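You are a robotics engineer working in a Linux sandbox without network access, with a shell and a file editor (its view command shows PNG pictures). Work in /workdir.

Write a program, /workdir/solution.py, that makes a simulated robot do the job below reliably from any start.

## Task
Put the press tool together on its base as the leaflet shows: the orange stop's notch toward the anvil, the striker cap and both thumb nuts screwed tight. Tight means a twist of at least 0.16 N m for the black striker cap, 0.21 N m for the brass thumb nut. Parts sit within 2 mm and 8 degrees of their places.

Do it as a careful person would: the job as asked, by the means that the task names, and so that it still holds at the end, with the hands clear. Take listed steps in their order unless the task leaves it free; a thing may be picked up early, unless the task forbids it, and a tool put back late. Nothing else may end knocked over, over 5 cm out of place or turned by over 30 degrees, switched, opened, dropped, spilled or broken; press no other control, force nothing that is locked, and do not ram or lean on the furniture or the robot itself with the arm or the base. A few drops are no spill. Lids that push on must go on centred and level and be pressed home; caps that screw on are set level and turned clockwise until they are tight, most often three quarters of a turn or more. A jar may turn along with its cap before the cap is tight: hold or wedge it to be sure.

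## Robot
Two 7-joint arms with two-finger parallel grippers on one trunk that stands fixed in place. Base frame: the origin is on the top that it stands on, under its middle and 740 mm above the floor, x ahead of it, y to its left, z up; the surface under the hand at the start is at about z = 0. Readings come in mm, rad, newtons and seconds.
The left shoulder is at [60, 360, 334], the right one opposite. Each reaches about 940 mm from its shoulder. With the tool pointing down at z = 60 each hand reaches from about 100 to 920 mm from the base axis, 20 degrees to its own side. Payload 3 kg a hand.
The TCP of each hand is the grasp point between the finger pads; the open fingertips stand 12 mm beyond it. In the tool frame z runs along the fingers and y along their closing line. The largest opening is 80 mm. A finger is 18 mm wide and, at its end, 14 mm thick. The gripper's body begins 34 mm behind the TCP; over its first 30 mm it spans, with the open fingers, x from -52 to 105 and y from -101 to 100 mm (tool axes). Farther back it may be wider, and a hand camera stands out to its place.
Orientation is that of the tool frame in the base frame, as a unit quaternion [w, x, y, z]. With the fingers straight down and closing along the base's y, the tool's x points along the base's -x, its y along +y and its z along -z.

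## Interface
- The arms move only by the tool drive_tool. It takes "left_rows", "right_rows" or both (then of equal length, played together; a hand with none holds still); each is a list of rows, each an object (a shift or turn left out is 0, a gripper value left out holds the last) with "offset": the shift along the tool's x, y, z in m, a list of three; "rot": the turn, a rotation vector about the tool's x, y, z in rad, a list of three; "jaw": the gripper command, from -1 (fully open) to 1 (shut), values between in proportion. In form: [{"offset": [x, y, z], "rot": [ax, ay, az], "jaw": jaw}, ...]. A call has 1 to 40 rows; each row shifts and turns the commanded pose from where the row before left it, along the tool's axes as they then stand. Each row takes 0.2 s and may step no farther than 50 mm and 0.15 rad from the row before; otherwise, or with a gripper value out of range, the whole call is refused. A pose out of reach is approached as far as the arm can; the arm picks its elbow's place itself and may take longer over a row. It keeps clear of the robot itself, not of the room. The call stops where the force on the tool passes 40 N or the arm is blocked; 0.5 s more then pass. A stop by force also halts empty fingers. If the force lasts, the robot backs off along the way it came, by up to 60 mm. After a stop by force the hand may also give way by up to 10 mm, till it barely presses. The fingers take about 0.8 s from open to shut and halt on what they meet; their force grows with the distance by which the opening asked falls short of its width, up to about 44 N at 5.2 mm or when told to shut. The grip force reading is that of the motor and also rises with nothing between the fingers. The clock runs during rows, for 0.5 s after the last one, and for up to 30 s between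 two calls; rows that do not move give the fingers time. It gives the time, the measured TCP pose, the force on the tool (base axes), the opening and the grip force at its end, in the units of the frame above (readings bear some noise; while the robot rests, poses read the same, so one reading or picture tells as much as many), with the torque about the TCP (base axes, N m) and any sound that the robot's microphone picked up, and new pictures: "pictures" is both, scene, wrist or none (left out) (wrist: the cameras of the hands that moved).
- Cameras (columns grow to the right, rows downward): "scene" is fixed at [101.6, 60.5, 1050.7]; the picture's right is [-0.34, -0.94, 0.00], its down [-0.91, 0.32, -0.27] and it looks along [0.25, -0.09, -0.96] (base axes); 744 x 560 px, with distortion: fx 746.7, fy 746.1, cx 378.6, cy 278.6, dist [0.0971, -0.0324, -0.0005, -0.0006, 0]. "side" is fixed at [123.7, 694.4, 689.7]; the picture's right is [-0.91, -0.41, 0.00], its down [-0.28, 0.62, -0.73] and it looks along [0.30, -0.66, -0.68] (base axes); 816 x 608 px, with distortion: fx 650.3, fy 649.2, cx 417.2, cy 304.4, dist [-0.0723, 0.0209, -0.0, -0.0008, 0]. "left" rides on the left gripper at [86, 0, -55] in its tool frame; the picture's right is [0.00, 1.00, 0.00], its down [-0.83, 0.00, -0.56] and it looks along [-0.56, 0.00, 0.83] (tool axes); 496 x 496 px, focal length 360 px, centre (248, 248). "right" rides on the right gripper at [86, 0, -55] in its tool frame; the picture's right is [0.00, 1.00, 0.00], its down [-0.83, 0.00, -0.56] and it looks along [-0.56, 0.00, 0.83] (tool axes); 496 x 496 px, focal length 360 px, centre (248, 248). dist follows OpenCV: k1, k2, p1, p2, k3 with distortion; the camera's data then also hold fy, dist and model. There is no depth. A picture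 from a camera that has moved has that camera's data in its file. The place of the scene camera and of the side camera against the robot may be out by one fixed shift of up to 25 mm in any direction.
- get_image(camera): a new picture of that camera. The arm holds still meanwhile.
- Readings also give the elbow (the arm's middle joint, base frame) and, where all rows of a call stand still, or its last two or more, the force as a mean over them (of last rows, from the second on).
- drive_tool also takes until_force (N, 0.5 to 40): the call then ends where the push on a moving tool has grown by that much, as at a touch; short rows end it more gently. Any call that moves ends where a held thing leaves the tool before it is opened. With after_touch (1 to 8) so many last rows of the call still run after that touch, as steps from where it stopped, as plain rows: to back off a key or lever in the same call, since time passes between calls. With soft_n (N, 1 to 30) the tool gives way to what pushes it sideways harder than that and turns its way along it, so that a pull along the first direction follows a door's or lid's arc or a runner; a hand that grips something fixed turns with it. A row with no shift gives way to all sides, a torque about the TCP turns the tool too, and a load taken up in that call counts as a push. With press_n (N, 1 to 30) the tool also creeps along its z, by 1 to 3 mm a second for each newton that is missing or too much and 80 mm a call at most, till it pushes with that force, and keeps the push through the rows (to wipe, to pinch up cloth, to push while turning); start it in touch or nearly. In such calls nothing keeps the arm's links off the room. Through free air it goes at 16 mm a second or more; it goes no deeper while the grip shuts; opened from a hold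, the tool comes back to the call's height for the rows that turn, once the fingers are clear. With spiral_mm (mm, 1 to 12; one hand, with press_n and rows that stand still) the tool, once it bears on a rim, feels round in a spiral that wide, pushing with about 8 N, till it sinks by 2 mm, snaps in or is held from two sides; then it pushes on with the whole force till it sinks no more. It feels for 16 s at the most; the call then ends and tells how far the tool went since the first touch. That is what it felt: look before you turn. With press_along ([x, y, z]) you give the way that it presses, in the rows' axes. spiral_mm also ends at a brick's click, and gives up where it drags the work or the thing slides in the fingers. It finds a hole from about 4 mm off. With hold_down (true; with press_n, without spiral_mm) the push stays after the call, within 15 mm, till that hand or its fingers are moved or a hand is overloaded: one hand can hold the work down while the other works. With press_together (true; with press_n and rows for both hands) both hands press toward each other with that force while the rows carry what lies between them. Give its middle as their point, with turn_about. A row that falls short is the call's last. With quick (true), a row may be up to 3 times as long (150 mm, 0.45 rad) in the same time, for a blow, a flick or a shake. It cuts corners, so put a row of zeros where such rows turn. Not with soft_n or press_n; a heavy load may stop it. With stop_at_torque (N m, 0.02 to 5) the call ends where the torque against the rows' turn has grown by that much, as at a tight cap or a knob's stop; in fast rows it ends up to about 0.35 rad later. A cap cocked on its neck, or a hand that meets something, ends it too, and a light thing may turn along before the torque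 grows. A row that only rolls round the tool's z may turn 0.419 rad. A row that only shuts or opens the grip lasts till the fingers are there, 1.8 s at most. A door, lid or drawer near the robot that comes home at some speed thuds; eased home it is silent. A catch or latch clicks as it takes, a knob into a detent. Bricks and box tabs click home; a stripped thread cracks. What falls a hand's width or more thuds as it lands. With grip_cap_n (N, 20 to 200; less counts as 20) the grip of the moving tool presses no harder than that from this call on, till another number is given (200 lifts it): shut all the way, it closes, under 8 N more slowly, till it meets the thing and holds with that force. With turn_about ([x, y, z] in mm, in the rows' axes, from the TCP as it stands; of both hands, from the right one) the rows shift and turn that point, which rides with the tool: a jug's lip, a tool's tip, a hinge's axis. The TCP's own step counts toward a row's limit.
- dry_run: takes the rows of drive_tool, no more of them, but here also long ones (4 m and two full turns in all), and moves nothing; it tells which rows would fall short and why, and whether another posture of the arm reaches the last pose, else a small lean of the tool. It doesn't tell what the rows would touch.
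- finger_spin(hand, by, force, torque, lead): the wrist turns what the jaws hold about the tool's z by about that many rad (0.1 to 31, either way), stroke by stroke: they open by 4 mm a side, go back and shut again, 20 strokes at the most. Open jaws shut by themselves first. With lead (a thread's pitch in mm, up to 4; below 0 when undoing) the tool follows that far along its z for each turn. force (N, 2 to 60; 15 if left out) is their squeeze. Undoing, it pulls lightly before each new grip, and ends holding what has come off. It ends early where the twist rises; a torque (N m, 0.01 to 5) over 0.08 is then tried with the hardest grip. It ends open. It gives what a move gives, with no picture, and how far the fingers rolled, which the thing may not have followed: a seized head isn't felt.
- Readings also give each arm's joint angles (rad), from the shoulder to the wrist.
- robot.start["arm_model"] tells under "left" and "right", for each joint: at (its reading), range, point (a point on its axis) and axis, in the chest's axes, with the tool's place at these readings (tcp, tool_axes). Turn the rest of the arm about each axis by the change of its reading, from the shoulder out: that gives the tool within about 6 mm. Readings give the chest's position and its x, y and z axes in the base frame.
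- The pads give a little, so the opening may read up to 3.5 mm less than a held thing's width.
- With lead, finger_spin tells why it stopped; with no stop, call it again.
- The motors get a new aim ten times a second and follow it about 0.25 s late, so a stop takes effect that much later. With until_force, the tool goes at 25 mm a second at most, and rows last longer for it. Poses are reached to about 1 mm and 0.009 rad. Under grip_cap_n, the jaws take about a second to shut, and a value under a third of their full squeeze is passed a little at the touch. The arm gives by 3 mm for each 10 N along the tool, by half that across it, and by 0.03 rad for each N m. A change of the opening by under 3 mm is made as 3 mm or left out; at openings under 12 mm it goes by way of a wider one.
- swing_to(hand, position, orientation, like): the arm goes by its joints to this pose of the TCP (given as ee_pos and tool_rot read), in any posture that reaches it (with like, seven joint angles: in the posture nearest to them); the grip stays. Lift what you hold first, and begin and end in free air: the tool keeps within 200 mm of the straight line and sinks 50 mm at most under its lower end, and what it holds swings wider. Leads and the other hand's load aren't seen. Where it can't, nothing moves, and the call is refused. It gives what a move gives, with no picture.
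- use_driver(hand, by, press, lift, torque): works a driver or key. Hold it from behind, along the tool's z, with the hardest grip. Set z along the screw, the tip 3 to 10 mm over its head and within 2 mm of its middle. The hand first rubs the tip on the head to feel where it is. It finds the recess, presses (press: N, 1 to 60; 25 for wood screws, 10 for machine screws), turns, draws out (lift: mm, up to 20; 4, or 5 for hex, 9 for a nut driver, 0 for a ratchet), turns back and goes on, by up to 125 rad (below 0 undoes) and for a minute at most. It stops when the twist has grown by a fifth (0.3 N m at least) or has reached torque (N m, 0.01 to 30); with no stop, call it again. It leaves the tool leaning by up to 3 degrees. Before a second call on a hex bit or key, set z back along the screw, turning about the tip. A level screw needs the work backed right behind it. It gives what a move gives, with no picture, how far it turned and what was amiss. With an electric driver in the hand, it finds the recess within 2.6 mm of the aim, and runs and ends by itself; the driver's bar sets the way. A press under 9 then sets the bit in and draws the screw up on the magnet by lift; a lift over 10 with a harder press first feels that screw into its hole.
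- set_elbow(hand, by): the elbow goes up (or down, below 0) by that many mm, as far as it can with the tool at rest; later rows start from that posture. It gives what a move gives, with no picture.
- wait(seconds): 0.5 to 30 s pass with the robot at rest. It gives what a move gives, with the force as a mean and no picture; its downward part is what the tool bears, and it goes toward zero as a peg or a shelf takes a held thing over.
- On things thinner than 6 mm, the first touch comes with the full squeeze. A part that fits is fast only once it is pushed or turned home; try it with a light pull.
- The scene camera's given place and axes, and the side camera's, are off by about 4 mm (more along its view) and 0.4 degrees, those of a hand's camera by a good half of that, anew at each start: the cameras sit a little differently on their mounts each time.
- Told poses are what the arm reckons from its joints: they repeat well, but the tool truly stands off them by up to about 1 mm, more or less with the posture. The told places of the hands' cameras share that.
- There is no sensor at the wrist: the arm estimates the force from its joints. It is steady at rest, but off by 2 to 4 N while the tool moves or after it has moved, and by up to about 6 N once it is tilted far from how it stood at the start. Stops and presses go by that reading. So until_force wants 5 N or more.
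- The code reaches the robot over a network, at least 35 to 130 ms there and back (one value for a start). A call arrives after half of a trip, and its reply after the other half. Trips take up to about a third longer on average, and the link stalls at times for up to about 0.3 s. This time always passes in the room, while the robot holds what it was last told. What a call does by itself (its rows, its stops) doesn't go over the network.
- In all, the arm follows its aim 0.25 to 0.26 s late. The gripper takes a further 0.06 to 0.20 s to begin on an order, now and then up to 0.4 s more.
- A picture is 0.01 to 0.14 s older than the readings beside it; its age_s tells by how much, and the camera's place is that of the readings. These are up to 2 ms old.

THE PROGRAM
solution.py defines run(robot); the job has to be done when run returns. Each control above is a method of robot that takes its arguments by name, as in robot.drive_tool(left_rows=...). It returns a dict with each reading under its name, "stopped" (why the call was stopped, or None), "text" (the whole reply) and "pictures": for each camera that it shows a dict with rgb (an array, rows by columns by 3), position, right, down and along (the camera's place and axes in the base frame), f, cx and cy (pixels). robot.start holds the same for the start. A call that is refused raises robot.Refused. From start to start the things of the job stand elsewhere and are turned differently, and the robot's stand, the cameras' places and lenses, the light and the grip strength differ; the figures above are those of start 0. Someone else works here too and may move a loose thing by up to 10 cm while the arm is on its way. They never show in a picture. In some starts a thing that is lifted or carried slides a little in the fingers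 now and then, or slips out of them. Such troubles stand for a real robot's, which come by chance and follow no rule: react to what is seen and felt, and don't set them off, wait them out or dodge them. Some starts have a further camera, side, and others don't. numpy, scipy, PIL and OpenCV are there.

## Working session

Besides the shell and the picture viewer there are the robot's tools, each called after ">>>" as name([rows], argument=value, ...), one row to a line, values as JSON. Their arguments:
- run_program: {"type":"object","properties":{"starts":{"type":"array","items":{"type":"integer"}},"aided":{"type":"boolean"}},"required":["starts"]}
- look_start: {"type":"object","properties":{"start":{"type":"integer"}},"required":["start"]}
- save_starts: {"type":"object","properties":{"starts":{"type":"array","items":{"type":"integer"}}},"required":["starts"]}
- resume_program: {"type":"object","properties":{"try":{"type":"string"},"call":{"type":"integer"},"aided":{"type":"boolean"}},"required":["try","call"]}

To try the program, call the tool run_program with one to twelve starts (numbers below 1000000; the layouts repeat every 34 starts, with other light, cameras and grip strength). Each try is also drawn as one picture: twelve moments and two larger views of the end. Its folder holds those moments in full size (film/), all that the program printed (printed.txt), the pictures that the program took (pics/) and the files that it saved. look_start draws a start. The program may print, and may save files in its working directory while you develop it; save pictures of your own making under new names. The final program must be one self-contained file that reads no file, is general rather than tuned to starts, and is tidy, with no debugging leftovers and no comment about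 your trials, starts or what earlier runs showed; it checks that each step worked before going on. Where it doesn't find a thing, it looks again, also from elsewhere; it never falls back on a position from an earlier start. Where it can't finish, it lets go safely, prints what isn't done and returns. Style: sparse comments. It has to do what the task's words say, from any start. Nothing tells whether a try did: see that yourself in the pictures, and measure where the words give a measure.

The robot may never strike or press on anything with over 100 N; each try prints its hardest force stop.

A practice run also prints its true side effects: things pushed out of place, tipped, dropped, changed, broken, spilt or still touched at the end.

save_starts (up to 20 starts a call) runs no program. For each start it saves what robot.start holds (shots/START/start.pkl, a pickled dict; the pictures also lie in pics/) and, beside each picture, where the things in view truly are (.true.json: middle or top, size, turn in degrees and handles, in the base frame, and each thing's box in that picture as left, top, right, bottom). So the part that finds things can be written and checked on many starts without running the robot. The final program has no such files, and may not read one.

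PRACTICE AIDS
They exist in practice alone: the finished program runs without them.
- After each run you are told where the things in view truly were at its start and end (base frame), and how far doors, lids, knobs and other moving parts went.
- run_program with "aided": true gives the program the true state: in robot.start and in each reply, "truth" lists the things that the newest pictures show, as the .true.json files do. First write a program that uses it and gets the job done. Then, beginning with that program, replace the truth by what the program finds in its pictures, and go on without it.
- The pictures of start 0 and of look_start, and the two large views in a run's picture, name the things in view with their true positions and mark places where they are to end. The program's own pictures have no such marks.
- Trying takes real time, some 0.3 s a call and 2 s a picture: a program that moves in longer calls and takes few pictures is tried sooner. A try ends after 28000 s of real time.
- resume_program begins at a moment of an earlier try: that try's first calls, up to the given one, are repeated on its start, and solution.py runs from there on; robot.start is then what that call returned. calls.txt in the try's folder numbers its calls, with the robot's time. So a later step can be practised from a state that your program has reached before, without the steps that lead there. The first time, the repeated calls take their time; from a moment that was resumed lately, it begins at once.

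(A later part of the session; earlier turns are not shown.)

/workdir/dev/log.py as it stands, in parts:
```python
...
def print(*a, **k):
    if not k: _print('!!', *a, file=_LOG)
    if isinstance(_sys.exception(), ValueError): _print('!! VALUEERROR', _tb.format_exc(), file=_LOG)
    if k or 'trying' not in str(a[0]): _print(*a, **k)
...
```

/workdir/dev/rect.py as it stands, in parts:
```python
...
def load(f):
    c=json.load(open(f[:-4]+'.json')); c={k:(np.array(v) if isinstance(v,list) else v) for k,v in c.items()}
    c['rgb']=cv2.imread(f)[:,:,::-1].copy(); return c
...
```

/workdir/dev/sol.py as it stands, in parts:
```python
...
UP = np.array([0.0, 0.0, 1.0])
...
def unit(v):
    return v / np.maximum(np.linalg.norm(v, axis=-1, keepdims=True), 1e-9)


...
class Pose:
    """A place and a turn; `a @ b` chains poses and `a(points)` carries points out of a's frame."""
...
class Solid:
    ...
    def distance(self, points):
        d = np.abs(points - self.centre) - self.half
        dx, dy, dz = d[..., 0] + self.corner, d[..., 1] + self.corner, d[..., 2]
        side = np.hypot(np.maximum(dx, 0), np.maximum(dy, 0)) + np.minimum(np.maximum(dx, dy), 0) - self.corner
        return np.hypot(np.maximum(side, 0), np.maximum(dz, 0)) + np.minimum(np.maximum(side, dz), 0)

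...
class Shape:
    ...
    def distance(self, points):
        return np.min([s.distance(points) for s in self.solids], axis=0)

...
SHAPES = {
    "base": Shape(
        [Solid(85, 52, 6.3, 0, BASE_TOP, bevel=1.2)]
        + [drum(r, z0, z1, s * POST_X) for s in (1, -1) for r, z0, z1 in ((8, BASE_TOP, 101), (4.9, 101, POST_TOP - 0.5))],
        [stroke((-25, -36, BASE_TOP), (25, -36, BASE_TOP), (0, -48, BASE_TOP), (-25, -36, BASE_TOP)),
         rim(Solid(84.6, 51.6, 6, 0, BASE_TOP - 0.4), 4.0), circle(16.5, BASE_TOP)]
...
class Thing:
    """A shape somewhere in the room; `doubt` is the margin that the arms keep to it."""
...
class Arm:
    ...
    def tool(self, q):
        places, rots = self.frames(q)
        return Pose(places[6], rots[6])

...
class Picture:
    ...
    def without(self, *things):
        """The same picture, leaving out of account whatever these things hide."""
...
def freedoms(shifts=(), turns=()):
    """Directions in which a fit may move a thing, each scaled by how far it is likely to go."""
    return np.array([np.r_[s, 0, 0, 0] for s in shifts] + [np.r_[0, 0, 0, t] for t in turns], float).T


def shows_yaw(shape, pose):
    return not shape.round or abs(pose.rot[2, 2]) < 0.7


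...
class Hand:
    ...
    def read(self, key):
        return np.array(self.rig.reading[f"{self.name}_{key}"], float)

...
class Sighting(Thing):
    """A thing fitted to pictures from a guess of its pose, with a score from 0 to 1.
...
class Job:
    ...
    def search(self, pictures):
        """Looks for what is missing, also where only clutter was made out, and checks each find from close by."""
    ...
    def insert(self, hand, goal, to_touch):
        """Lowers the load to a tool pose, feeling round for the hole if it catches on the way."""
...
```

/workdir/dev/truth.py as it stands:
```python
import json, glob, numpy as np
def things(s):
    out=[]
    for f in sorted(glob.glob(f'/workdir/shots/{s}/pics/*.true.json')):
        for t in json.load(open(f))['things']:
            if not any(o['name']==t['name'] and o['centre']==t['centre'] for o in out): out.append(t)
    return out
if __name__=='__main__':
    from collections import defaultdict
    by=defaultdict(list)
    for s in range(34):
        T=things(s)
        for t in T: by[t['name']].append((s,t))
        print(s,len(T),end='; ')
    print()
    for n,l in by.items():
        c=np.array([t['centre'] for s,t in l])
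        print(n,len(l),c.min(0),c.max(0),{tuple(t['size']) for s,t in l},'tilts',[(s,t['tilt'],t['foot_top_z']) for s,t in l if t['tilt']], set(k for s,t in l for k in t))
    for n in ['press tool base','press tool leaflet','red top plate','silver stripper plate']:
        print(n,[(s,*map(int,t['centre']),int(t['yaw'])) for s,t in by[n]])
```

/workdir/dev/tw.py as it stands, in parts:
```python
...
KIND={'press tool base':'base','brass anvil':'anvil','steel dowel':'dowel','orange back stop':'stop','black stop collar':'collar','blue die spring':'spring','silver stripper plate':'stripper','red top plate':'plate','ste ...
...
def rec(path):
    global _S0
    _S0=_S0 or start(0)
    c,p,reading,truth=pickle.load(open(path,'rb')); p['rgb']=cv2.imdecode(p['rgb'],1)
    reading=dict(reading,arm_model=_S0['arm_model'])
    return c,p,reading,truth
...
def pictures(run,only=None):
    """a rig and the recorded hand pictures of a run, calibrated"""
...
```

View /workdir/view/a.png

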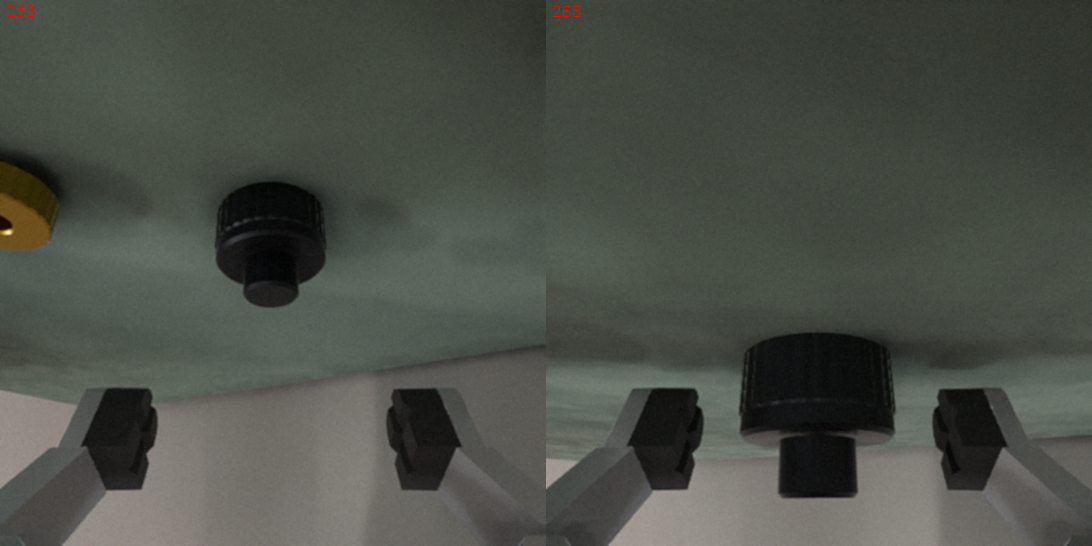

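```bash
cd /workdir; cat > dev/tpick.py <<'EOF'
import sys; sys.path.insert(0,'/workdir/dev')
from tw import *
import re
rows=[]
for log in sorted(sum((glob.glob(f'/workdir/runs/{r}*/log.txt') for r in sys.argv[2:]),[])):
    L=open(log).read().split('\n'); want={}
    for i,l in enumerate(L):
        m=re.match(r'< find_part -> True <(\w+) .*? tilt 0 ',l)
        if m and 'pic' in L[i-1]: want[int(re.search(r'#(\d+)',L[i-1])[1])]=(m[1],'until_force' in L[i-2])
    run=os.path.dirname(log); rig,pics=pictures(run,list(want))
    for p in pics:
        n=int(p.name.split('/')[1][:4]); st=rec(glob.glob(f'{run}/rec/{n:04d}_*')[0])[2]['state']; k,close=want[n]
        if not close: first=p; continue
        T=[Thing(kk,Pose(pos,R)) for kk,pos,R in st['things'] if kk in SHAPES]
        part=min((t for t in T if t.kind==k),key=lambda t:np.linalg.norm(t.middle-p.tool.pos))
        tr=[t for t in p.raw if KIND.get(t['name'])==k]
        if not tr: continue
        t=min(tr,key=lambda t:np.linalg.norm(part.middle-t['centre']))
        v=[p.without(*[t for t in T if t is not part and t.distance(part.middle)<220])]
        sight=unit(p.place.pos-part.middle); out=[np.linalg.norm((part.middle-t['centre'])[:2]),0]
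        for mode in range(4):
            yaw=[UP*20/max(part.shape.radius,part.shape.height/2)]*int(shows_yaw(part.shape,part.pose))
            free=[None,freedoms(np.diag([20,20,1.]),yaw),freedoms(np.diag([2,2,2.]),yaw),freedoms(np.diag([1,1,1.]),yaw)][mode]
            s=Sighting(k,part.pose,v,2.5,free,*([p.place.rot.T[:2]] if mode else []))
            out+=[np.linalg.norm((s.middle-t['centre'])[:2]),s.fit.share]
        rows.append((k,sight[2],out,run[-12:],n))
pickle.dump(rows,open(sys.argv[1],'wb'))
EOF
(OMP_NUM_THREADS=1 python3 dev/tpick.py /tmp/p1.pkl 035 031 & OMP_NUM_THREADS=1 python3 dev/tpick.py /tmp/p2.pkl 030 027; wait); python3 - <<'EOF'
import pickle,numpy as np
np.set_printoptions(precision=2,suppress=True,linewidth=200)
R=pickle.load(open('/tmp/p1.pkl','rb'))+pickle.load(open('/tmp/p2.pkl','rb'))
O=np.array([r[2] for r in R]); e=np.array([r[1] for r in R]); K=np.array([r[0] for r in R])
for name,m in [('low',e<0.45),('mid',(e>=0.45)&(e<0.7)),('high',e>=0.7)]+[(k,K==k) for k in sorted(set(K))]:
    print(name,m.sum(),'rms',np.sqrt((O[m][:,::2]**2).mean(0)),'max',O[m][:,::2].max(0),'share',O[m][:,3::2].mean(0))
EOF
```

```text
low 78 rms [1.03 1.69 1.14 1.02 0.99] max [3.79 6.08 3.4  3.56 3.86] share [0.71 0.78 0.78 0.77]
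mid 382 rms [0.92 1.08 0.97 0.96 0.9 ] max [2.49 3.53 3.08 3.31 2.72] share [0.74 0.77 0.77 0.76]
high 65 rms [0.77 0.84 0.83 0.82 0.78] max [1.95 2.08 2.18 2.07 1.97] share [0.73 0.76 0.77 0.76]
anvil 40 rms [0.89 1.   0.93 0.93 0.92] max [2.33 2.23 2.71 2.71 2.65] share [0.87 0.9  0.9  0.9 ]
cap 38 rms [1.01 1.27 0.91 0.93 0.9 ] max [2.71 5.97 1.83 1.82 1.83] share [0.59 0.64 0.64 0.64]
collar 77 rms [0.81 1.04 0.76 0.76 0.76] max [1.96 2.39 1.98 1.98 1.98] share [0.84 0.86 0.86 0.86]
dowel 81 rms [1.01 1.1  1.23 1.13 1.06] max [2.18 2.54 2.78 2.4  2.08] share [0.68 0.68 0.69 0.68]
nut 79 rms [0.97 1.14 0.85 0.92 0.91] max [3.79 5.99 1.84 3.56 3.86] share [0.7  0.75 0.74 0.74]
plate 18 rms [1.   0.6  0.66 0.66 0.66] max [2.49 1.07 1.09 1.09 1.11] share [0.74 0.79 0.79 0.79]
punch 38 rms [0.76 1.12 1.13 0.88 0.72] max [1.7  4.21 3.4  2.44 1.48] share [0.74 0.77 0.77 0.76]
spring 76 rms [0.95 1.42 1.21 1.21 1.07] max [2.18 3.53 3.08 3.31 2.72] share [0.61 0.65 0.65 0.62]
stop 39 rms [0.9  1.4  0.72 0.72 0.73] max [2.12 6.08 1.65 1.66 1.65] share [0.86 0.92 0.92 0.91]
stripper 39 rms [0.85 1.   0.79 0.79 0.79] max [1.94 1.95 1.54 1.53 1.5 ] share [0.8  0.88 0.88 0.88]
```

```bash
cd /workdir && wc -l src/* && grep -n "def find_part" -A75 src/70_job.py
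```

```text
   116 src/00_head.py
   205 src/10_shapes.py
   106 src/20_arm.py
   248 src/25_plan.py
   194 src/30_picture.py
   160 src/40_hand.py
   118 src/45_rig.py
   390 src/50_find.py
   221 src/60_carry.py
   565 src/70_job.py
  2323 total
158:    def find_part(self, picture, part, closely=False):
159-        """Refits a loose part; False if its place is in view and it isn't there."""
160-        pictures = [self.view(picture, part)]
161-        if closely:
162-            free = freedoms(2 * np.eye(3), 0.03 * np.eye(3)) if part.slant > 0.02 else None
163-            seen = Sighting(part.kind, part.pose, pictures, 2.5, free)
164-        elif part.kind in PLATES:
165-            seen = plate_sighting(part.kind, part.pose, pictures, 8.0)
166-        else:
167-            seen = Sighting(part.kind, part.pose, pictures, 4.0 if part.kind == "dowel" else 7.0)
168-        outlined = seen.fit.share > 0.55 and seen.cover > 0.5
169-        there = outlined or seen.score > (0.15 if part.lie else 0.25)
170-        if there:
171-            part.pose, part.doubt = seen.pose, 1.0
172-        return there or seen.cover < 0.25 or self.in_pocket(part, pictures)
173-
174-    def in_pocket(self, part, pictures):
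175-        """Whether this is the anvil in its pocket, going by colour alone: it can jam aslant there."""
176-        home = self.base.pose @ self.seats[0].pose
177-        return part.kind == "anvil" and home.apart(part.pose)[0] < 15 and tint_shares(part.kind, home, pictures)[0] > 0.55
178-
179-    def find_load(self, hand, picture):
180-        """Refits the held part. A plate that has tipped, or isn't made out, is to be put down and gripped anew."""
181-        self.check_hold(hand)
182-        load, seen = hand.load, held_sighting(hand.load, picture)
183-        if seen.fit.share > 0.45:
184-            load.pose = picture.tool.inverse() @ seen.pose
185-        unsure = seen.fit.share <= 0.45 and self.setbacks[load.kind, "regripped"] < 2
186-        if load.kind in PLATES and (unsure or load.ideal.pose.apart(load.pose)[1] > 0.12):
187-            self.setbacks.update([(load.kind, "regripped"), (hand, load.grip)])
188-            self.setbacks[load] = 2
189-            raise Trouble(f"the {load.kind} has tipped in the fingers")
190-
191-    def height_over_seat(self, pictures, seat, expected):
192-        """How far over its seat the part is seen, trying the expected height first; None if it isn't seen."""
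193-        pictures = [self.view(p, seat.part) for p in pictures]
194-        home = self.base.pose @ seat.pose
195-        free = freedoms(np.diag([0.7, 0.7, 2.0]), [] if seat.part.shape.round else 0.02 * np.eye(3))
196-        tries = [Sighting(seat.kind, home.moved(middle * UP), pictures, spread, free, [UP])
197-                 for middle, spread in ((expected, 2.0), (seat.depth / 2, seat.depth / 2 + 3))]
198-        best = tries[1] if tries[1].fit.share > tries[0].fit.share + 0.1 else tries[0]
199-        return (best.pose.pos - home.pos)[2] if best.fit.share > 0.35 and best.tinted > 0.3 else None
200-
201-    # ---- picking and setting down
202-
203-    def holder(self):
204-        return next((hand for hand in self.rig.hands if hand.load), None)
205-
206-    def check_hold(self, hand):
207-        if not hand.holds(hand.load.width):
208-            raise Trouble(f"the {hand.load.kind} is not in the fingers")
209-
210-    def best_pick(self, part, grips, onward, first=False):
211-        """The cheapest leg and grip for a part after which `onward(hand, load)` finds a leg too."""
212-        best, limit = None, np.inf
213-        options = [(grip.cost + 2.5 * self.setbacks[hand, grip], hand, grip) for grip in grips for hand in self.rig.hands]
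214-        options.sort(key=lambda option: (option[0], np.linalg.norm(option[1].arm.shoulder - part.pose.pos)))
215-        for cost, hand, grip in options:
216-            pick = cost + 2.5 < limit and plan_pick(self.rig, hand, part, grip, limit - cost - 1)
217-            later = pick and onward(hand, Load(part.kind, grip.tool.inverse(), grip))
218-            if later and cost + pick.cost + later.cost < limit:
219-                best, limit = (pick, grip, later), 0 if first else cost + pick.cost + later.cost
220-        return best
221-
222-    def direct_pick(self, part, seat):
223-        onward = functools.partial(plan_place, self.rig, base=self.base, seat=seat, skip=[part])
224-        return self.best_pick(part, grips_for(part), onward)
225-
226-    def rest_leg(self, hand, load, skip=()):
227-        """A leg to a free spot from which the part can go on to its seat."""
228-        seat = next(seat for seat in self.seats if seat.kind == load.kind and not seat.part)
229-        spare = None
230-        for spot in itertools.islice(free_spots(self.room, load.shape.radius, self.base.pose.pos, skip), 8):
231-            leg = plan_rest(self.rig, hand, load, spot, skip)
232-            if leg:
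233-                spare, things = spare or leg, self.room.things
```

```bash
cd /workdir && cat src/00_head.py src/30_picture.py
```

```text
"""Puts the press tool together on its base, in the leaflet's order.

Lengths are in mm and angles in rad, in the robot's base frame unless a name says otherwise.
"""
import collections
import contextlib
import copy
import functools
import heapq
import itertools

import cv2
import numpy as np
from scipy import fft
from scipy.spatial.transform import Rotation

UP = np.array([0.0, 0.0, 1.0])
TOOL_DOWN = np.diag([-1.0, 1.0, -1.0])


class Trouble(Exception):
    """A step that did not work out."""


class Hopeless(Exception):
    """A step that is not worth another try."""


def vec(*values):
    return np.array(values, float)


def unit(v):
    return v / np.maximum(np.linalg.norm(v, axis=-1, keepdims=True), 1e-9)


def wrap(angle, period=2 * np.pi):
    return (angle + period / 2) % period - period / 2


def ramp(values, zero, one):
    return np.clip((values - zero) / (one - zero), 0, 1)


def axis_turn(angle, i, j):
    angle = np.asarray(angle, float)
    rot = np.zeros(angle.shape + (3, 3))
    rot[..., 3 - i - j, 3 - i - j] = 1
    rot[..., i, i] = rot[..., j, j] = np.cos(angle)
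    rot[..., j, i] = np.sin(angle)
    rot[..., i, j] = -rot[..., j, i]
    return rot


def rot_x(angle):
    return axis_turn(angle, 1, 2)


def rot_y(angle):
    return axis_turn(angle, 2, 0)


def rot_z(angle):
    return axis_turn(angle, 0, 1)


def from_rotvec(v):
    return Rotation.from_rotvec(v).as_matrix()


def to_rotvec(rot):
    return Rotation.from_matrix(rot).as_rotvec()


def apply(rot, v):
    return (rot @ np.asarray(v, float)[..., None])[..., 0]


class Pose:
    """A place and a turn; `a @ b` chains poses and `a(points)` carries points out of a's frame."""

    def __init__(self, pos=(0, 0, 0), rot=None):
        self.pos = np.array(pos, float)
        self.rot = np.eye(3) if rot is None else np.array(rot, float)

    def __matmul__(self, other):
        return Pose(self(other.pos), self.rot @ other.rot)

    def __call__(self, points):
        return np.asarray(points, float) @ self.rot.T + self.pos

    def inverse(self):
        return Pose(-self.rot.T @ self.pos, self.rot.T)

    def moved(self, shift):
        return Pose(self.pos + shift, self.rot)

    def toward(self, other, share):
        turn = from_rotvec(share * to_rotvec(self.rot.T @ other.rot))
        return Pose(self.pos + share * (other.pos - self.pos), self.rot @ turn)

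    def apart(self, other):
        """Distance and angle to another pose."""
        return np.linalg.norm(other.pos - self.pos), np.linalg.norm(to_rotvec(self.rot.T @ other.rot))

    @property
    def yaw(self):
        return np.arctan2(self.rot[1, 0], self.rot[0, 0])

    @property
    def tilt(self):
        return np.arccos(np.clip(self.rot[2, 2], -1, 1))


def flat_pose(x, y, z=0.0, yaw=0.0):
    return Pose((x, y, z), rot_z(yaw))


# ---------------------------------------------------------------- pictures and edge fitting

def sample(image, pixels, outside=0):
    """Image values at pixel positions of any batch shape."""
    flat = pixels.reshape(-1, 2).astype(np.float32)
    count = len(flat)
    flat = np.resize(flat, (count // 1024 + 1, 1024, 2))
    values = cv2.remap(image, flat, None, cv2.INTER_LINEAR, borderValue=(outside,) * 4)
    return values.reshape((-1,) + image.shape[2:])[:count].reshape(pixels.shape[:-1] + image.shape[2:])


def told_place(data):
    return Pose(data["position"], Rotation.from_matrix(np.c_[data["right"], data["down"], data["along"]]).as_matrix())


class Picture:
    """A camera picture with its colours taken relative to the green table top."""

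    def __init__(self, data, place, table=None):
        self.place = place
        self.focal, self.centre = data["f"], vec(data["cx"], data["cy"]) - 0.5
        rgb = np.asarray(data["rgb"], np.float32)
        self.size = vec(*rgb.shape[1::-1])
        self.blockers = []
        coarse = np.dstack(np.meshgrid(*[np.arange(1.5, n, 4) for n in self.size]))
        self.floor = self.onto(coarse, 0.0)
        self.open = self.rays(coarse)[..., 2] < -0.15
        smooth = cv2.GaussianBlur(rgb, (0, 0), 1.0)
        self.table = self.table_colour(smooth, table)
        log = np.log((smooth + 8) / (self.table + 8))
        self.colours = cv2.merge([log[..., 0] - log[..., 1], log[..., 2] - log[..., 1], log[..., 1]])
        r, g, b = cv2.split(cv2.GaussianBlur(rgb, (0, 0), 0.8) / self.table)
        channels = cv2.merge([(r + g + b) / 3, 1.5 * (r - g), 1.5 * (b - g)])
        dx, dy = (cv2.Scharr(channels, -1, *order) / 32 for order in ((1, 0), (0, 1)))
        self.tensor = cv2.merge([(dx * dx).sum(2), (dx * dy).sum(2), (dy * dy).sum(2)])

    def table_colour(self, smooth, known):
        colours = smooth[2::4, 2::4][self.open & (self.floor[..., 0] > -60) & (self.floor[..., 0] < 700)]
        chroma = np.log((colours[:, [0, 2]] + 8) / (colours[:, 1:2] + 8))
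        if known is None:
            green = (chroma.mean(1) < -0.08) & (np.abs(chroma[:, 0] - chroma[:, 1]) < 0.25)
        else:
            green = np.linalg.norm(chroma - np.log((known[[0, 2]] + 8) / (known[1] + 8)), axis=1) < 0.06
        green &= colours[:, 1] > 50
        self.sees_table = green.sum() > 300
        if not self.sees_table:
            return vec(135, 148, 127).astype(np.float32) if known is None else known
        level = np.median(colours[green, 1])
        red, blue = (level + 8) * np.exp(np.median(chroma[green], 0)) - 8
        return vec(red, level, blue).astype(np.float32)

    def project(self, points):
        local = (points - self.place.pos) @ self.place.rot
        depth = local[..., 2:]
        plane = np.where(depth > 0.3 * np.linalg.norm(local, axis=-1, keepdims=True),
                         local[..., :2] / np.maximum(depth, 1e-3), 9.0)
        return plane * self.focal + self.centre

    def rays(self, pixels):
        plane = (np.asarray(pixels, float) - self.centre) / self.focal
        return np.concatenate([plane, np.ones_like(plane[..., :1])], -1) @ self.place.rot.T

    def onto(self, pixels, z):
        """Where the pixels' rays meet a level plane."""
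        rays = self.rays(pixels)
        return self.place.pos + rays * (z - self.place.pos[2]) / np.minimum(rays[..., 2:], -1e-3)

    def inside(self, pixels, margin=3):
        return ((pixels > margin) & (pixels < self.size - 1 - margin)).all(-1)

    def overlooks(self, point):
        """Whether a point is in the frame, not far away and seen from well above."""
        sight = self.place.pos - point
        return self.inside(self.project(point)) and np.linalg.norm(sight) < min(650, 3 * sight[2])

    def without(self, *things):
        """The same picture, leaving out of account whatever these things hide."""
        view = copy.copy(self)
        for thing in things:
            hidden = thing.hides(self.floor.reshape(-1, 3), self.place.pos).reshape(self.open.shape)
            if hidden.any():
                view.blockers, view.open = view.blockers + [thing], view.open & ~hidden
        return view

    def shows(self, points):
        """Which points lie in the frame and behind nothing."""
        shown = self.inside(self.project(points))
        for thing in self.blockers if shown.any() else ():
            shown &= ~thing.hides(points, self.place.pos)
        return shown

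    def mm_per_pixel(self, point):
        return max((point - self.place.pos) @ self.place.rot[:, 2], 1.0) / self.focal

    def edge_strength(self, pixels, normals):
        """Colour change across the given edge normals, less the change along them."""
        xx, xy, yy = np.moveaxis(sample(self.tensor, pixels), -1, 0)
        nx, ny = normals[..., 0], normals[..., 1]
        across = np.maximum(xx * nx * nx + 2 * xy * nx * ny + yy * ny * ny, 0)
        return np.sqrt(across) - np.sqrt(np.maximum(xx + yy - across, 0))

    def edges_of(self, shape, pose):
        """The visible edge points of a shape, their pixels and their normals in the picture."""
        points, tangents = shape.edges(pose.inverse()(self.place.pos))
        points, tangents = pose(points), tangents @ pose.rot.T
        shown = self.shows(points)
        points, tangents = points[shown], tangents[shown]
        pixels = self.project(points)
        along = unit(self.project(points + 0.1 * tangents) - pixels)
        return points, pixels, np.c_[along[:, 1], -along[:, 0]]

    def find_edges(self, pixels, normals, reach):
        """Offsets in pixels to the nearest strong edges along the normals, and a weight for each."""
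        steps = np.arange(-reach, reach + 0.01, 0.5)
        profile = self.edge_strength(pixels[:, None] + steps[:, None] * normals[:, None], normals[:, None])
        left, peak, right = profile[:, :-2], profile[:, 1:-1], profile[:, 2:]
        merit = np.where((peak >= left) & (peak > right), np.sqrt(np.clip(peak, 0, 0.25)), 0)
        merit = merit * np.exp(-0.5 * (steps[1:-1] / (0.6 * reach)) ** 2)
        best = np.arange(len(pixels)), merit.argmax(1)
        left, peak, right = left[best], peak[best], right[best]
        offset = steps[1:-1][best[1]] + 0.25 * (left - right) / np.minimum(left - 2 * peak + right, -1e-6)
        weight = np.clip((peak - 0.008) / 0.03, 0, 1) * (merit[best] > 0)
        return np.where(weight > 0, offset, 0), weight


def freedoms(shifts=(), turns=()):
    """Directions in which a fit may move a thing, each scaled by how far it is likely to go."""
    return np.array([np.r_[s, 0, 0, 0] for s in shifts] + [np.r_[0, 0, 0, t] for t in turns], float).T


def shows_yaw(shape, pose):
    return not shape.round or abs(pose.rot[2, 2]) < 0.7


def on_table(shape, pose, spread=20.0):
    turns = [UP * spread / max(shape.radius, shape.height / 2)] if shows_yaw(shape, pose) else []
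    return freedoms(spread * np.eye(3)[:2], turns)


class Fit:
    """Moves a shape until its edges lie on edges of the pictures.

    `share` is the part of the visible edge points that found an edge, `count` their number
    and `error` the likely error along each freedom, as a part of its scale.
    """

    def __init__(self, shape, pose, pictures, free, reaches, pivot=None, anchor=None):
        pivot = shape.height / 2 * UP if pivot is None else pivot
        anchor = anchor or pose
        centre = anchor(pivot)
        state = np.linalg.pinv(free) @ np.r_[pose(pivot) - centre, to_rotvec(pose.rot @ anchor.rot.T)]
        for reach in np.repeat(reaches, 2):
            rows, offsets, weights = [], [], []
            for picture in pictures:
                points, pixels, normals = picture.edges_of(shape, pose)
                offset, weight = picture.find_edges(pixels, normals, reach)
                nudged = [picture.project(points + 0.1 * axis) - pixels for axis in np.eye(3)]
                slope = 10 * np.stack([(shift * normals).sum(1) for shift in nudged], 1)
                rows.append(np.c_[slope, np.cross(points - pose(pivot), slope)] @ free)
                offsets.append(offset)
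                weights.append(weight)
            rows, offsets, weights = map(np.concatenate, (rows, offsets, weights))
            step = np.zeros(len(state))
            for scale in reach * vec(0.5, 0.35, 0.25, 0.25):
                trust = weights / (1 + ((offsets - rows @ step) / scale) ** 2) ** 2 / (2 * scale) ** 2
                normal = rows.T @ (rows * trust[:, None]) + np.eye(len(state))
                step = np.linalg.solve(normal, rows.T @ (trust * offsets) - state)
            state += step
            change = free @ state
            rot = from_rotvec(change[3:]) @ anchor.rot
            pose = Pose(centre + change[:3] - rot @ pivot, rot)
        self.pose, self.count = pose, len(offsets)
        self.share = (np.minimum(2 * weights, 1) * (np.abs(offsets - rows @ step) < 1.1)).sum() / max(self.count, 1)
        self.error = np.sqrt(np.diag(np.linalg.inv(normal)))


def slide(shape, pose, pictures, shifts):
    """The pose after that shift, of those given, which lays the shape's edges best on the pictures' edges."""
    total = -1e-3 * np.linalg.norm(shifts, axis=1)
    for picture in pictures:
        points, _, normals = picture.edges_of(shape, pose)
        every = len(points) // 90 + 1
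        points, normals = points[::every], normals[::every]
        strength = picture.edge_strength(picture.project(points + shifts[:, None]), normals)
        total += np.tanh(strength / 0.04).sum(1)
    return pose.moved(shifts[total.argmax()])


def grid(radius, step, axes=np.eye(3)[:2]):
    line = np.arange(-int(radius / step), int(radius / step) + 1) * step
    cells = np.stack(np.meshgrid(*[line] * len(axes)), -1).reshape(-1, len(axes))
    return cells[np.linalg.norm(cells, axis=1) <= radius] @ np.asarray(axes)
```

```bash
cd /workdir && cat src/50_find.py
```

```text
# ---------------------------------------------------------------- finding things

# Tints rate a colour from 0 to 1; r, b and light are log ratios, all 0 for the table's green.
def green(r, b, light):
    return ramp(np.hypot(r, b), 0.085, 0.045) * ramp(light, -1.1, -0.8)


def steel(r, b, light):
    return ramp(r + b, 0.08, 0.15) * ramp(np.hypot(r - 0.12, b - 0.11), 0.2, 0.12) * ramp(light, -0.75, -0.5)


def brass(r, b, light):
    return ramp(-b - 1.3 * r + 0.5 * np.maximum(light, 0), 0.0, 0.15) * ramp(-b, 0.08, 0.2) * ramp(r, 0.58, 0.46)


def orange(r, b, light):
    return ramp(r + 0.5 * np.maximum(light, 0), 0.45, 0.55) * ramp(b / np.maximum(r, 0.1), -0.45, -0.7)


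def red(r, b, light):
    return ramp(r, 0.5, 0.8) * ramp(b / np.maximum(r, 0.1), -0.5, -0.3)


def blue(r, b, light):
    return ramp(b - r, 0.15, 0.35)


def black(r, b, light):
    dark = np.maximum(ramp(light, -0.7, -0.95), ramp(light, -0.2, -0.45) * ramp(b, 0.06, 0.1))
    return dark * ramp(np.hypot(r - 0.05, b - 0.1), 0.3, 0.2)


def wood(r, b, light):
    return ramp(np.hypot(r - 0.35, b + 0.19), 0.22, 0.13)


def paper(r, b, light):
    return (1 - green(r, b, light)) * ramp(light, -0.8, -0.5)


class Look:
    """How a kind of thing shows from above: its tint, the part that bears it and the height of that."""

    def __init__(self, tint, level, face=None, foot=0.0):
        self.tint, self.level, self.face, self.foot = tint, level, face, foot

    def unlike_surroundings(self, *colour):
        return np.maximum(self.tint(*colour), 0.4 * (1 - green(*colour)))


LOOKS = {
    "leaflet": Look(paper, 0, Shape([Solid(210, 55, 0, -1, 0, y=55)])),
    "base": Look(steel, 24, Shape([Solid(85, 52, 6, 22, 24)])),
    "plate": Look(red, 13, foot=8), "stripper": Look(steel, 8, foot=14), "stop": Look(orange, 11),
    "rack": Look(wood, 7), "block": Look(wood, 19), "anvil": Look(brass, 15), "nut": Look(brass, 13),
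    "cap": Look(black, 15), "collar": Look(black, 18), "spring": Look(blue, 22),
    "punch": Look(steel, 67, Shape([drum(9.9, 66, 67)])), "dowel": Look(steel, 34, Shape([drum(3.9, 33, 34)])),
}
PLATES = ("plate", "stripper")
SLABS = PLATES + ("base", "block", "rack")
PINS = ("punch", "dowel")
FALLEN_LOOKS = {"punch": Look(steel, 9, Shape([Solid(33, 7, 2, 0, 9)])),
                "dowel": Look(steel, 4, Shape([Solid(17, 4, 2, 0, 4)]))}


class Patch:
    """A level rectangle of square cells on which pictures are laid; rows run along y."""

    def __init__(self, low, high, step):
        self.low, self.step = np.array(low[:2], float), step
        self.size = tuple(int(n) + 1 for n in (np.array(high[:2]) - self.low) / step)
        self.x, self.y = (self.low[i] + step * np.arange(self.size[i]) for i in (0, 1))

    def lay(self, picture, image, z):
        scale = image.shape[1] / picture.size[0]
        lens = np.diag([picture.focal * scale] * 2 + [1.0])
        lens[:2, 2] = (picture.centre + 0.5) * scale - 0.5
        cells = np.c_[self.step * np.eye(3)[:, :2], np.r_[self.low, z] - picture.place.pos]
        return cv2.warpPerspective(image.astype(np.float32), lens @ picture.place.rot.T @ cells, self.size,
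                                   flags=cv2.INTER_LINEAR | cv2.WARP_INVERSE_MAP)

    def fuse(self, pictures, tints, z):
        """Whether any picture shows each cell, and the means of tints over those that do."""
        sums = np.zeros((1 + len(tints),) + self.size[::-1], np.float32)
        for picture in pictures:
            rows, columns = np.nonzero(self.lay(picture, picture.open, z) > 0.9)
            away = (self.x[columns] - picture.place.pos[0]) ** 2 + (self.y[rows] - picture.place.pos[1]) ** 2
            share = (1e5 / (away + picture.place.pos[2] ** 2)) ** 2
            colour = self.lay(picture, picture.colours, z)[rows, columns].T
            sums[:, rows, columns] += [share] + [share * tint(*colour) for tint in tints]
        seen = sums[0] > 0.01
        return seen, *(seen * sums[1:] / np.maximum(sums[0], 0.01))


def candidates(kind, pictures, low, high, count, look=None):
    """Poses within a rectangle where the kind's tint fills its outline and ends there, best first."""
    look = look or LOOKS[kind]
    face = look.face or SHAPES[kind]
    step = max(face.radius / (25 if kind == "rack" else 14), min(face.solids[0].half[1] / 4, 3.0))
    margin = face.radius + 5 * step
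    patch = Patch(np.subtract(low, margin), np.add(high, margin), step)
    _, like, unlike = patch.fuse(pictures, [look.tint, look.unlike_surroundings], look.foot + look.level)
    line = np.arange(-int(margin / step), int(margin / step) + 1) * step
    cells = np.dstack(np.meshgrid(line, line) + (np.full((len(line),) * 2, look.level - 0.5),))
    yaws = [0.0] if face.round else np.arange(0, np.pi, 0.105)
    if kind == "leaflet":
        yaws = -np.pi / 2 + np.arange(-5, 6) * 0.07
    size = [fft.next_fast_len(n, real=True) for n in like.shape]
    spectra = fft.rfft2(np.float32([like, -unlike]), size)
    scores = []
    for yaw in yaws:
        away = face.distance(cells @ rot_z(yaw))[::-1, ::-1]
        kernels = np.float32([mask / mask.sum() for mask in (away < 0, (away > step) & (away < 3.5 * step))])
        score = fft.irfft2((spectra * fft.rfft2(kernels, size)).sum(0), size)
        scores.append(np.roll(score, -(len(line) // 2), (0, 1))[:like.shape[0], :like.shape[1]])
    best, which = np.max(scores, 0), np.argmax(scores, 0)
    best *= (patch.x > low[0]) & (patch.x < high[0]) & (patch.y[:, None] > low[1]) & (patch.y[:, None] < high[1])
    found, least = [], max(0.08, 0.25 * best.max())
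    while len(found) < count and best.max() > least:
        row, column = np.unravel_index(best.argmax(), best.shape)
        found.append(flat_pose(patch.x[column], patch.y[row], look.foot, yaws[which[row, column]]))
        best[np.hypot(patch.x - patch.x[column], patch.y[:, None] - patch.y[row]) < max(0.8 * face.radius, 24)] = 0
    return found


def tint_shares(kind, pose, pictures):
    """How much of the kind's tint lies within its outline, how little of it looks like bare table
    round it, and how many whole views of it that rests on."""
    look, shape = LOOKS[kind], SHAPES[kind]
    face = look.face if look.face and pose.tilt < 0.7 else shape
    inverse, size = pose.inverse(), np.hypot(face.radius, face.height / 2) + 8
    within, around, views = [[]], [[]], 0.0
    for picture in pictures:
        eye = picture.place.pos
        points = pose(np.mean([s.centre for s in face.solids], 0)) + grid(size, size / 16, picture.place.rot.T[:2])
        shown = picture.shows(points + 0.3 * size * unit(eye - points))
        if shown.any():
            inner, close, near = (face.hides(inverse(2 * points - eye), inverse(eye), grow) for grow in (-0.4, 2, 8))
            colour = sample(picture.colours, picture.project(points))
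            within.append(look.tint(*colour[inner & shown].T))
            around.append(look.unlike_surroundings(*colour[near & ~close & shown].T))
            views += (inner & shown).sum() / max(inner.sum(), 1)
    return *(values.sum() / max(len(values), 1) for values in map(np.concatenate, (within, around))), views


class Sighting(Thing):
    """A thing fitted to pictures from a guess of its pose, with a score from 0 to 1.

    The guess is first slid by up to `spread` along the given axes, level ones if there are none.
    """

    def __init__(self, kind, guess, pictures, spread=8.0, free=None, axes=np.eye(3)[:2], pivot=None):
        shape = SHAPES[kind]
        views = sorted(((len(p.edges_of(shape, guess)[0]) / np.linalg.norm(p.place.pos - guess.pos) ** 2, p)
                        for p in pictures), key=lambda view: -view[0])
        pictures = [p for worth, p in views[:3] if worth >= 0.1 * views[0][0]]
        fine = max(pictures[0].mm_per_pixel(guess(shape.height * UP)), 0.2)
        guess = slide(shape, guess, pictures, grid(spread, max(1.5 * fine, spread / 12 * (len(axes) > 1)), axes))
        reaches = (np.clip(spread / fine, 8, 16), 8) * int(shows_yaw(shape, guess)) + (5, 3, 2.5)
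        self.fit = Fit(shape, guess, pictures, on_table(shape, guess) if free is None else free, reaches, pivot)
        super().__init__(kind, self.fit.pose, 1.0 + 1.5 * fine)
        self.cover = self.fit.count / max(len(shape.edges(self.pose.inverse()(pictures[0].place.pos))[0]), 1)
        self.tinted, self.crowded, _ = tint_shares(kind, self.pose, pictures)
        self.score = self.fit.share * ramp(self.tinted - 0.7 * self.crowded, 0, 0.5) * ramp(self.cover, 0, 0.6)
        self.merit = self.score * (self.fit.share * self.fit.count) ** 0.5 * (0.9 if self.lie else 1)


def plate_sighting(kind, guess, pictures, spread):
    """The best fit of a plate that lies level on the rack or the table, or else aslant with an edge on the table."""
    slab = SHAPES[kind].solids[0]
    top, foot = guess(slab.z1 * UP), slab.outline(8.0)[0]
    sight = min((p.place.pos - top for p in pictures), key=np.linalg.norm)

    def laid(rot, z):
        pose = Pose(top - rot @ (slab.z1 * UP), rot)
        return pose.moved((z - pose(foot)[:, 2].min()) * sight / sight[2])

    tries = [Sighting(kind, laid(rot_z(guess.yaw), z), pictures, spread) for z in (RACK_TOP, 0)]
    for roll, pitch in itertools.product((-0.3, 0, 0.3), (-0.13, 0, 0.13)) if max(t.score for t in tries) < 0.8 else ():
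        start = laid(rot_z(guess.yaw) @ rot_y(pitch) @ rot_x(roll), 0 if roll or pitch else 6)
        slant = Sighting(kind, start, pictures, spread, freedoms(15 * np.eye(3), 0.3 * np.eye(3)))
        lowest = slant.pose(foot)[:, 2].min()
        slant.pose = slant.pose.moved(max(-lowest, 0) * sight / sight[2])
        slant.score *= (0.9 if kind == "plate" else 0.8) * (0.8 + 0.2 * ramp(abs(lowest), 8, 3))
        tries.append(slant)
    return max(tries, key=lambda t: t.score)


def held_sighting(load, picture):
    """The best fit of a part in the fingers, which can only have slid or pivoted between the pads."""
    across, closing, along = picture.tool.rot.T
    pivot, slim = load.pose.inverse().pos, load.shape.round

    def fitted(guess, give):
        free = freedoms([give * across, 0.4 * closing, 4 * along], [0.05 * closing])
        return Sighting(load.kind, guess, [picture], 0.0, free, pivot=pivot)

    seen = fitted(picture.tool @ load.pose, 0.7)
    if seen.fit.share < (0.85 if load.kind in PLATES else 0.7 if load.kind in ("anvil", "stop", "collar") else 0.45):
        shifts = grid(11, 0.5, [np.cross(closing, UP) * (0.25 if slim else 3), UP])
        turns = 0.14 * (np.arange(-5, 6) if seen.fit.share < 0.45 else np.arange(-2, 3))
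        guesses = (slide(load.shape, picture.tool @ Pose(rot=rot_y(turn)) @ load.pose, [picture], shifts) for turn in turns)
        tries = [fitted(guess, 0.7 if slim else 2.0) for guess in guesses]
        moved = max(tries, key=lambda t: t.fit.share * ramp(t.tinted, 0, 0.5) * (t.fit.count > 0.5 * seen.fit.count))
        if moved.fit.share > seen.fit.share + 0.15 and moved.fit.count > 0.5 * seen.fit.count:
            return moved
    return seen


def best_sighting(kind, guess, pictures):
    """The best fit near a guess, over the ways in which the kind may lie there."""
    if kind in PLATES:
        return plate_sighting(kind, guess, pictures, 10.0)
    turns = (0, np.pi) if kind in ("base", "stop", "block") else (0,)
    tries = [Sighting(kind, guess @ flat_pose(0, 0, 0, turn), pictures) for turn in turns]
    if kind == "stop" and max(t.score for t in tries) < 0.6:
        tries += [Sighting(kind, guess @ flat_pose(0, 0, 0, turn + off), pictures, 20.0)
                  for turn in turns for off in (-0.25, 0, 0.25)]
    return max(tries, key=lambda t: t.score)


def any_way_up(kind, point, spread, picture, things):
    """Fits of a part seen toward a point: the best for each lie on each level top along that line of sight."""
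    shape, eye = SHAPES[kind], picture.place.pos
    sight = (point - eye) / (point - eye)[2]
    tops = [(t, t.pose(t.shape.solids[0].z1 * UP)[2]) for t in things if t.kind in SLABS]
    tries = []
    for rest in (resting(kind, rot) for rot in LIES[kind]):
        under = eye - sight * (eye - rest(shape.height / 2 * UP))[2]
        spots = [under * (1, 1, 0) + z * sight for z in [0.0] + [z for _, z in tops]]
        for spot in spots[:1] + [spot for spot, (t, _) in zip(spots[1:], tops) if t.distance(spot) < spread - 8]:
            yaws = np.arange(24 if shows_yaw(shape, rest) else 1) * np.pi / 12
            guesses = [slide(shape, flat_pose(*spot, yaw) @ rest, [picture], grid(spread, 1.3)) for yaw in yaws]
            guesses.sort(key=lambda pose: -np.tanh(picture.edge_strength(*picture.edges_of(shape, pose)[1:]) / 0.04).sum())
            tries += sorted((Sighting(kind, pose, [picture], 2.0) for pose in guesses[:6]), key=lambda t: -t.merit)[:3]
    return tries


def could_lie(seen, things):
    """Whether a sighted part is clear of other things and borne by the table or by one of them.

    A pin on the table must have bare table all round it, or it may be the edge of anything pale.
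    """
    if seen.foot[2] < 1:
        borne = seen.kind not in PINS or seen.crowded < 0.15
    else:
        borne = any(t.distance(seen.foot) < 2 for t in things if t.kind in SLABS)
    return borne and all(t.distance(seen.middle) > -2 for t in things if t.kind != "clutter")


def fallen_sightings(kind, picture, low, high, room, things):
    """Fits of a part, lying in any way, wherever a picture shows its tint within a rectangle; best first.

    Polished pins mirror what is round them, so a small rectangle is also searched for their outlines.
    """
    looks = [table[kind] for table in (LOOKS, FALLEN_LOOKS) if kind in table]
    open_view = picture.without(*(t for t in things if t.kind not in SLABS or LOOKS[t.kind].tint is looks[0].tint))
    open_view.open = open_view.open & room.workable(open_view.floor)
    aims = [(pose(look.level * UP), 9.0) for look in looks for pose in candidates(kind, [open_view], low, high, 2, look)]
    if kind in PINS and max(high - low) < 100:
        aims.append((np.r_[(low + high) / 2, 20], 40.0))
    tries = []
    for point, spread in aims:
        near = [t for t in things if t.kind != "clutter" and t.distance(point) < 200]
        tries += any_way_up(kind, point, spread, picture.without(*near), near)
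    return sorted((t for t in tries if room.workable(t.middle) and could_lie(t, things)), key=lambda t: -t.merit)


def dowels_in(block, pictures):
    """The dowels that stand in the block, whichever way round it is; the clearest first."""
    tries = [Sighting("dowel", block.pose @ flat_pose(s * x, 0, 6), pictures, 3.0) for x in BLOCK_HOLES for s in (1, -1)]
    return sorted((t for t in tries if t.tinted > 0.3 and t.cover > 0.4 and t.fit.share > 0.35),
                  key=lambda t: -t.tinted * t.fit.share)


STOCK = (("base",), ("plate",), ("stripper",), ("block",), ("rack",), ("stop",),
         ("anvil", "nut", "nut"), ("cap", "collar", "collar"), ("spring", "spring"), ("punch",), ("dowel", "dowel"))


def shown_area(room, pictures):
    """The corners of the rectangle of table that the pictures show."""
    floor = np.concatenate([p.floor[p.open][:, :2] for p in pictures] + [np.zeros((0, 2))])
    return (np.maximum(floor.min(0, initial=1e3), (-50, room.right_wall)),
            np.minimum(floor.max(0, initial=-1e3), (room.back_wall, 720)))


def belief(room, seen):
    """A sighting's score, less where it lies so far from the base that it may belong to other work."""
    away = min((np.linalg.norm(seen.middle - base.pose.pos) for base in room.of("base")), default=0)
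    return seen.score * ramp(away, 1150, 580) * room.workable(seen.middle)


def inventory(room, pictures, wanted):
    """Adds wanted things to the room, large ones first so that they explain what lies behind them."""
    low, high = shown_area(room, pictures)
    pictures = [p.without(*room.things) for p in pictures if (low < high).all()]
    for group in STOCK if pictures else ():
        count = sum(wanted[kind] for kind in set(group))
        seen = [best_sighting(kind, pose, pictures) for kind in set(group) - {"dowel"} if wanted[kind]
                for pose in candidates(kind, pictures, low, high, count + 2)]
        seen = sorted((s for s in seen if belief(room, s) > 0.35), key=lambda s: -belief(room, s))
        if "dowel" in group and count:
            seen = [dowel for block in room.of("block") for dowel in dowels_in(block, pictures)]
        found = []
        for thing in seen:
            new = all(np.linalg.norm(thing.middle - t.middle) > 20 for t in found + room.of(thing.kind))
            if wanted[thing.kind] and new:
                wanted[thing.kind] -= 1
                found.append(thing)
        room.things += found
        pictures = [p.without(*found) for p in pictures]


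def leaflets(room, pictures):
    """The leaflets that stand along the back of the table, this job's and any other's."""
    found, outlines = [], [copy.copy(p) for p in pictures]
    for picture in outlines:
        by_table = cv2.dilate(cv2.erode(green(*cv2.split(picture.colours)), np.ones((5, 5))), np.ones((13, 13)))
        picture.tensor = picture.tensor * by_table[..., None]
    for guess in candidates("leaflet", pictures, (380, room.right_wall + 170), (room.back_wall - 150, 950), 3):
        leant = (Pose(guess.pos, rot_z(turn - np.pi / 2) @ rot_x(LEAFLET_LEAN)) for turn in np.arange(-3, 4) * 0.06)
        seen = max((Sighting("leaflet", pose, outlines, 35.0) for pose in leant), key=lambda t: t.fit.share * t.fit.count)
        if seen.fit.share > 0.35 and seen.tinted > 0.8 and all(abs(seen.pose.pos - t.pose.pos)[1] > 380 for t in found):
            found.append(seen)
    return found


def leaflet_stand(leaflet):
    steps = [Solid(210, 100 - y / 2, 0, 0, (y - 4) * np.tan(LEAFLET_LEAN), y=100 + y / 2) for y in (35, 70, 105, 135)]
    return fixture(steps, flat_pose(*leaflet.pose.pos, leaflet.pose.yaw), 6.0)


def clutter(room, pictures):
    """Boxes round whatever else covers the table; one at the back may be a leaflet, seen in part, and is as tall."""
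    patch = Patch((120, room.right_wall + 25), (room.back_wall - 40, 720), 4.0)
    seen, bare = patch.fuse([p.without(*room.things) for p in pictures], [green], 15.0)
    covered = cv2.morphologyEx(np.uint8(seen & (bare < 0.15)), cv2.MORPH_OPEN, np.ones((6, 6)))
    outlines, _ = cv2.findContours(covered, cv2.RETR_EXTERNAL, cv2.CHAIN_APPROX_SIMPLE)
    boxes = []
    for middle, size, angle in map(cv2.minAreaRect, outlines):
        pose = flat_pose(*(patch.low + patch.step * vec(*middle)), 0, np.radians(angle))
        box = Solid(*(patch.step * vec(*size) / 2), 0, 0, 270 if pose.pos[0] > 450 else 45)
        boxes.append(Thing("clutter", pose, 4.0, Shape([box])))
    return boxes


def table_reach(pictures, axis, known):
    """How far beyond what is known the green top reaches, toward the back (axis 0) or the right (axis 1)."""
    patch = Patch(*(((known - 30, -1100), (900, 700)) if axis == 0 else ((0, known - 500), (680, known + 30))), 5.0)
    seen, value = patch.fuse(pictures, [green], 0.0)
    share = value.sum(axis) / np.maximum(seen.sum(axis), 25)
    places, share = (patch.x, share) if axis == 0 else (patch.y[::-1], share[::-1])
    ends = np.flatnonzero(share < (0.12, 0.3)[axis])
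    return places[max(ends[0] - 1, 0)] if len(ends) else places[-1]


def sweep(rig, shift=0.0):
    """Pictures of the whole top from the hand cameras."""
    left, right = rig.hands
    count = int((400 - rig.room.right_wall) / 290)
    pictures = []
    for k, y in enumerate(np.linspace(rig.room.right_wall + 190, 310, count + 1) + shift):
        for x, bearing in ((170, np.pi), (490, 0))[::1 - 2 * (k % 2)]:
            pictures += rig.look_at(vec(x, y, 0), 440, bearing + shift / 200, [left if y > 60 else right])
    return pictures


def survey(rig):
    """Finds where the top ends, keeping high above whatever may stand on it; returns its pictures."""
    room, right = rig.room, rig.hands[1]
    room.right_wall = min(room.right_wall, right.pose.pos[1] - 110)
    for hand in rig.hands:
        hand.picture(rig.robot.start["pictures"][hand.name])
        hand.shift(max(370 - hand.pose.pos[2], 0) * UP, gap=OPEN)
    room.things = [fixture([Solid(200, 1500, 0, 0, 290)], flat_pose(640, 0), 0),
                   fixture([Solid(500, 1500, 0, 0, 130)], flat_pose(300, 0), 0)]
    pictures = []
    for _ in range(4):
        known = room.right_wall
        pictures += rig.look_at(vec(380, known + 30, 0), 440, -np.pi / 2, [right])
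        room.right_wall = min(known, table_reach(pictures, 1, known))
        if room.right_wall > known - 170:
            break
    pictures += sweep(rig)
    room.back_wall = max(room.back_wall, table_reach(pictures, 0, room.back_wall))
    unsurveyed = fixture([Solid(150, 300, 0, 0, 290)], flat_pose(630, 950), 0)
    room.things = [unsurveyed]
    return pictures
```

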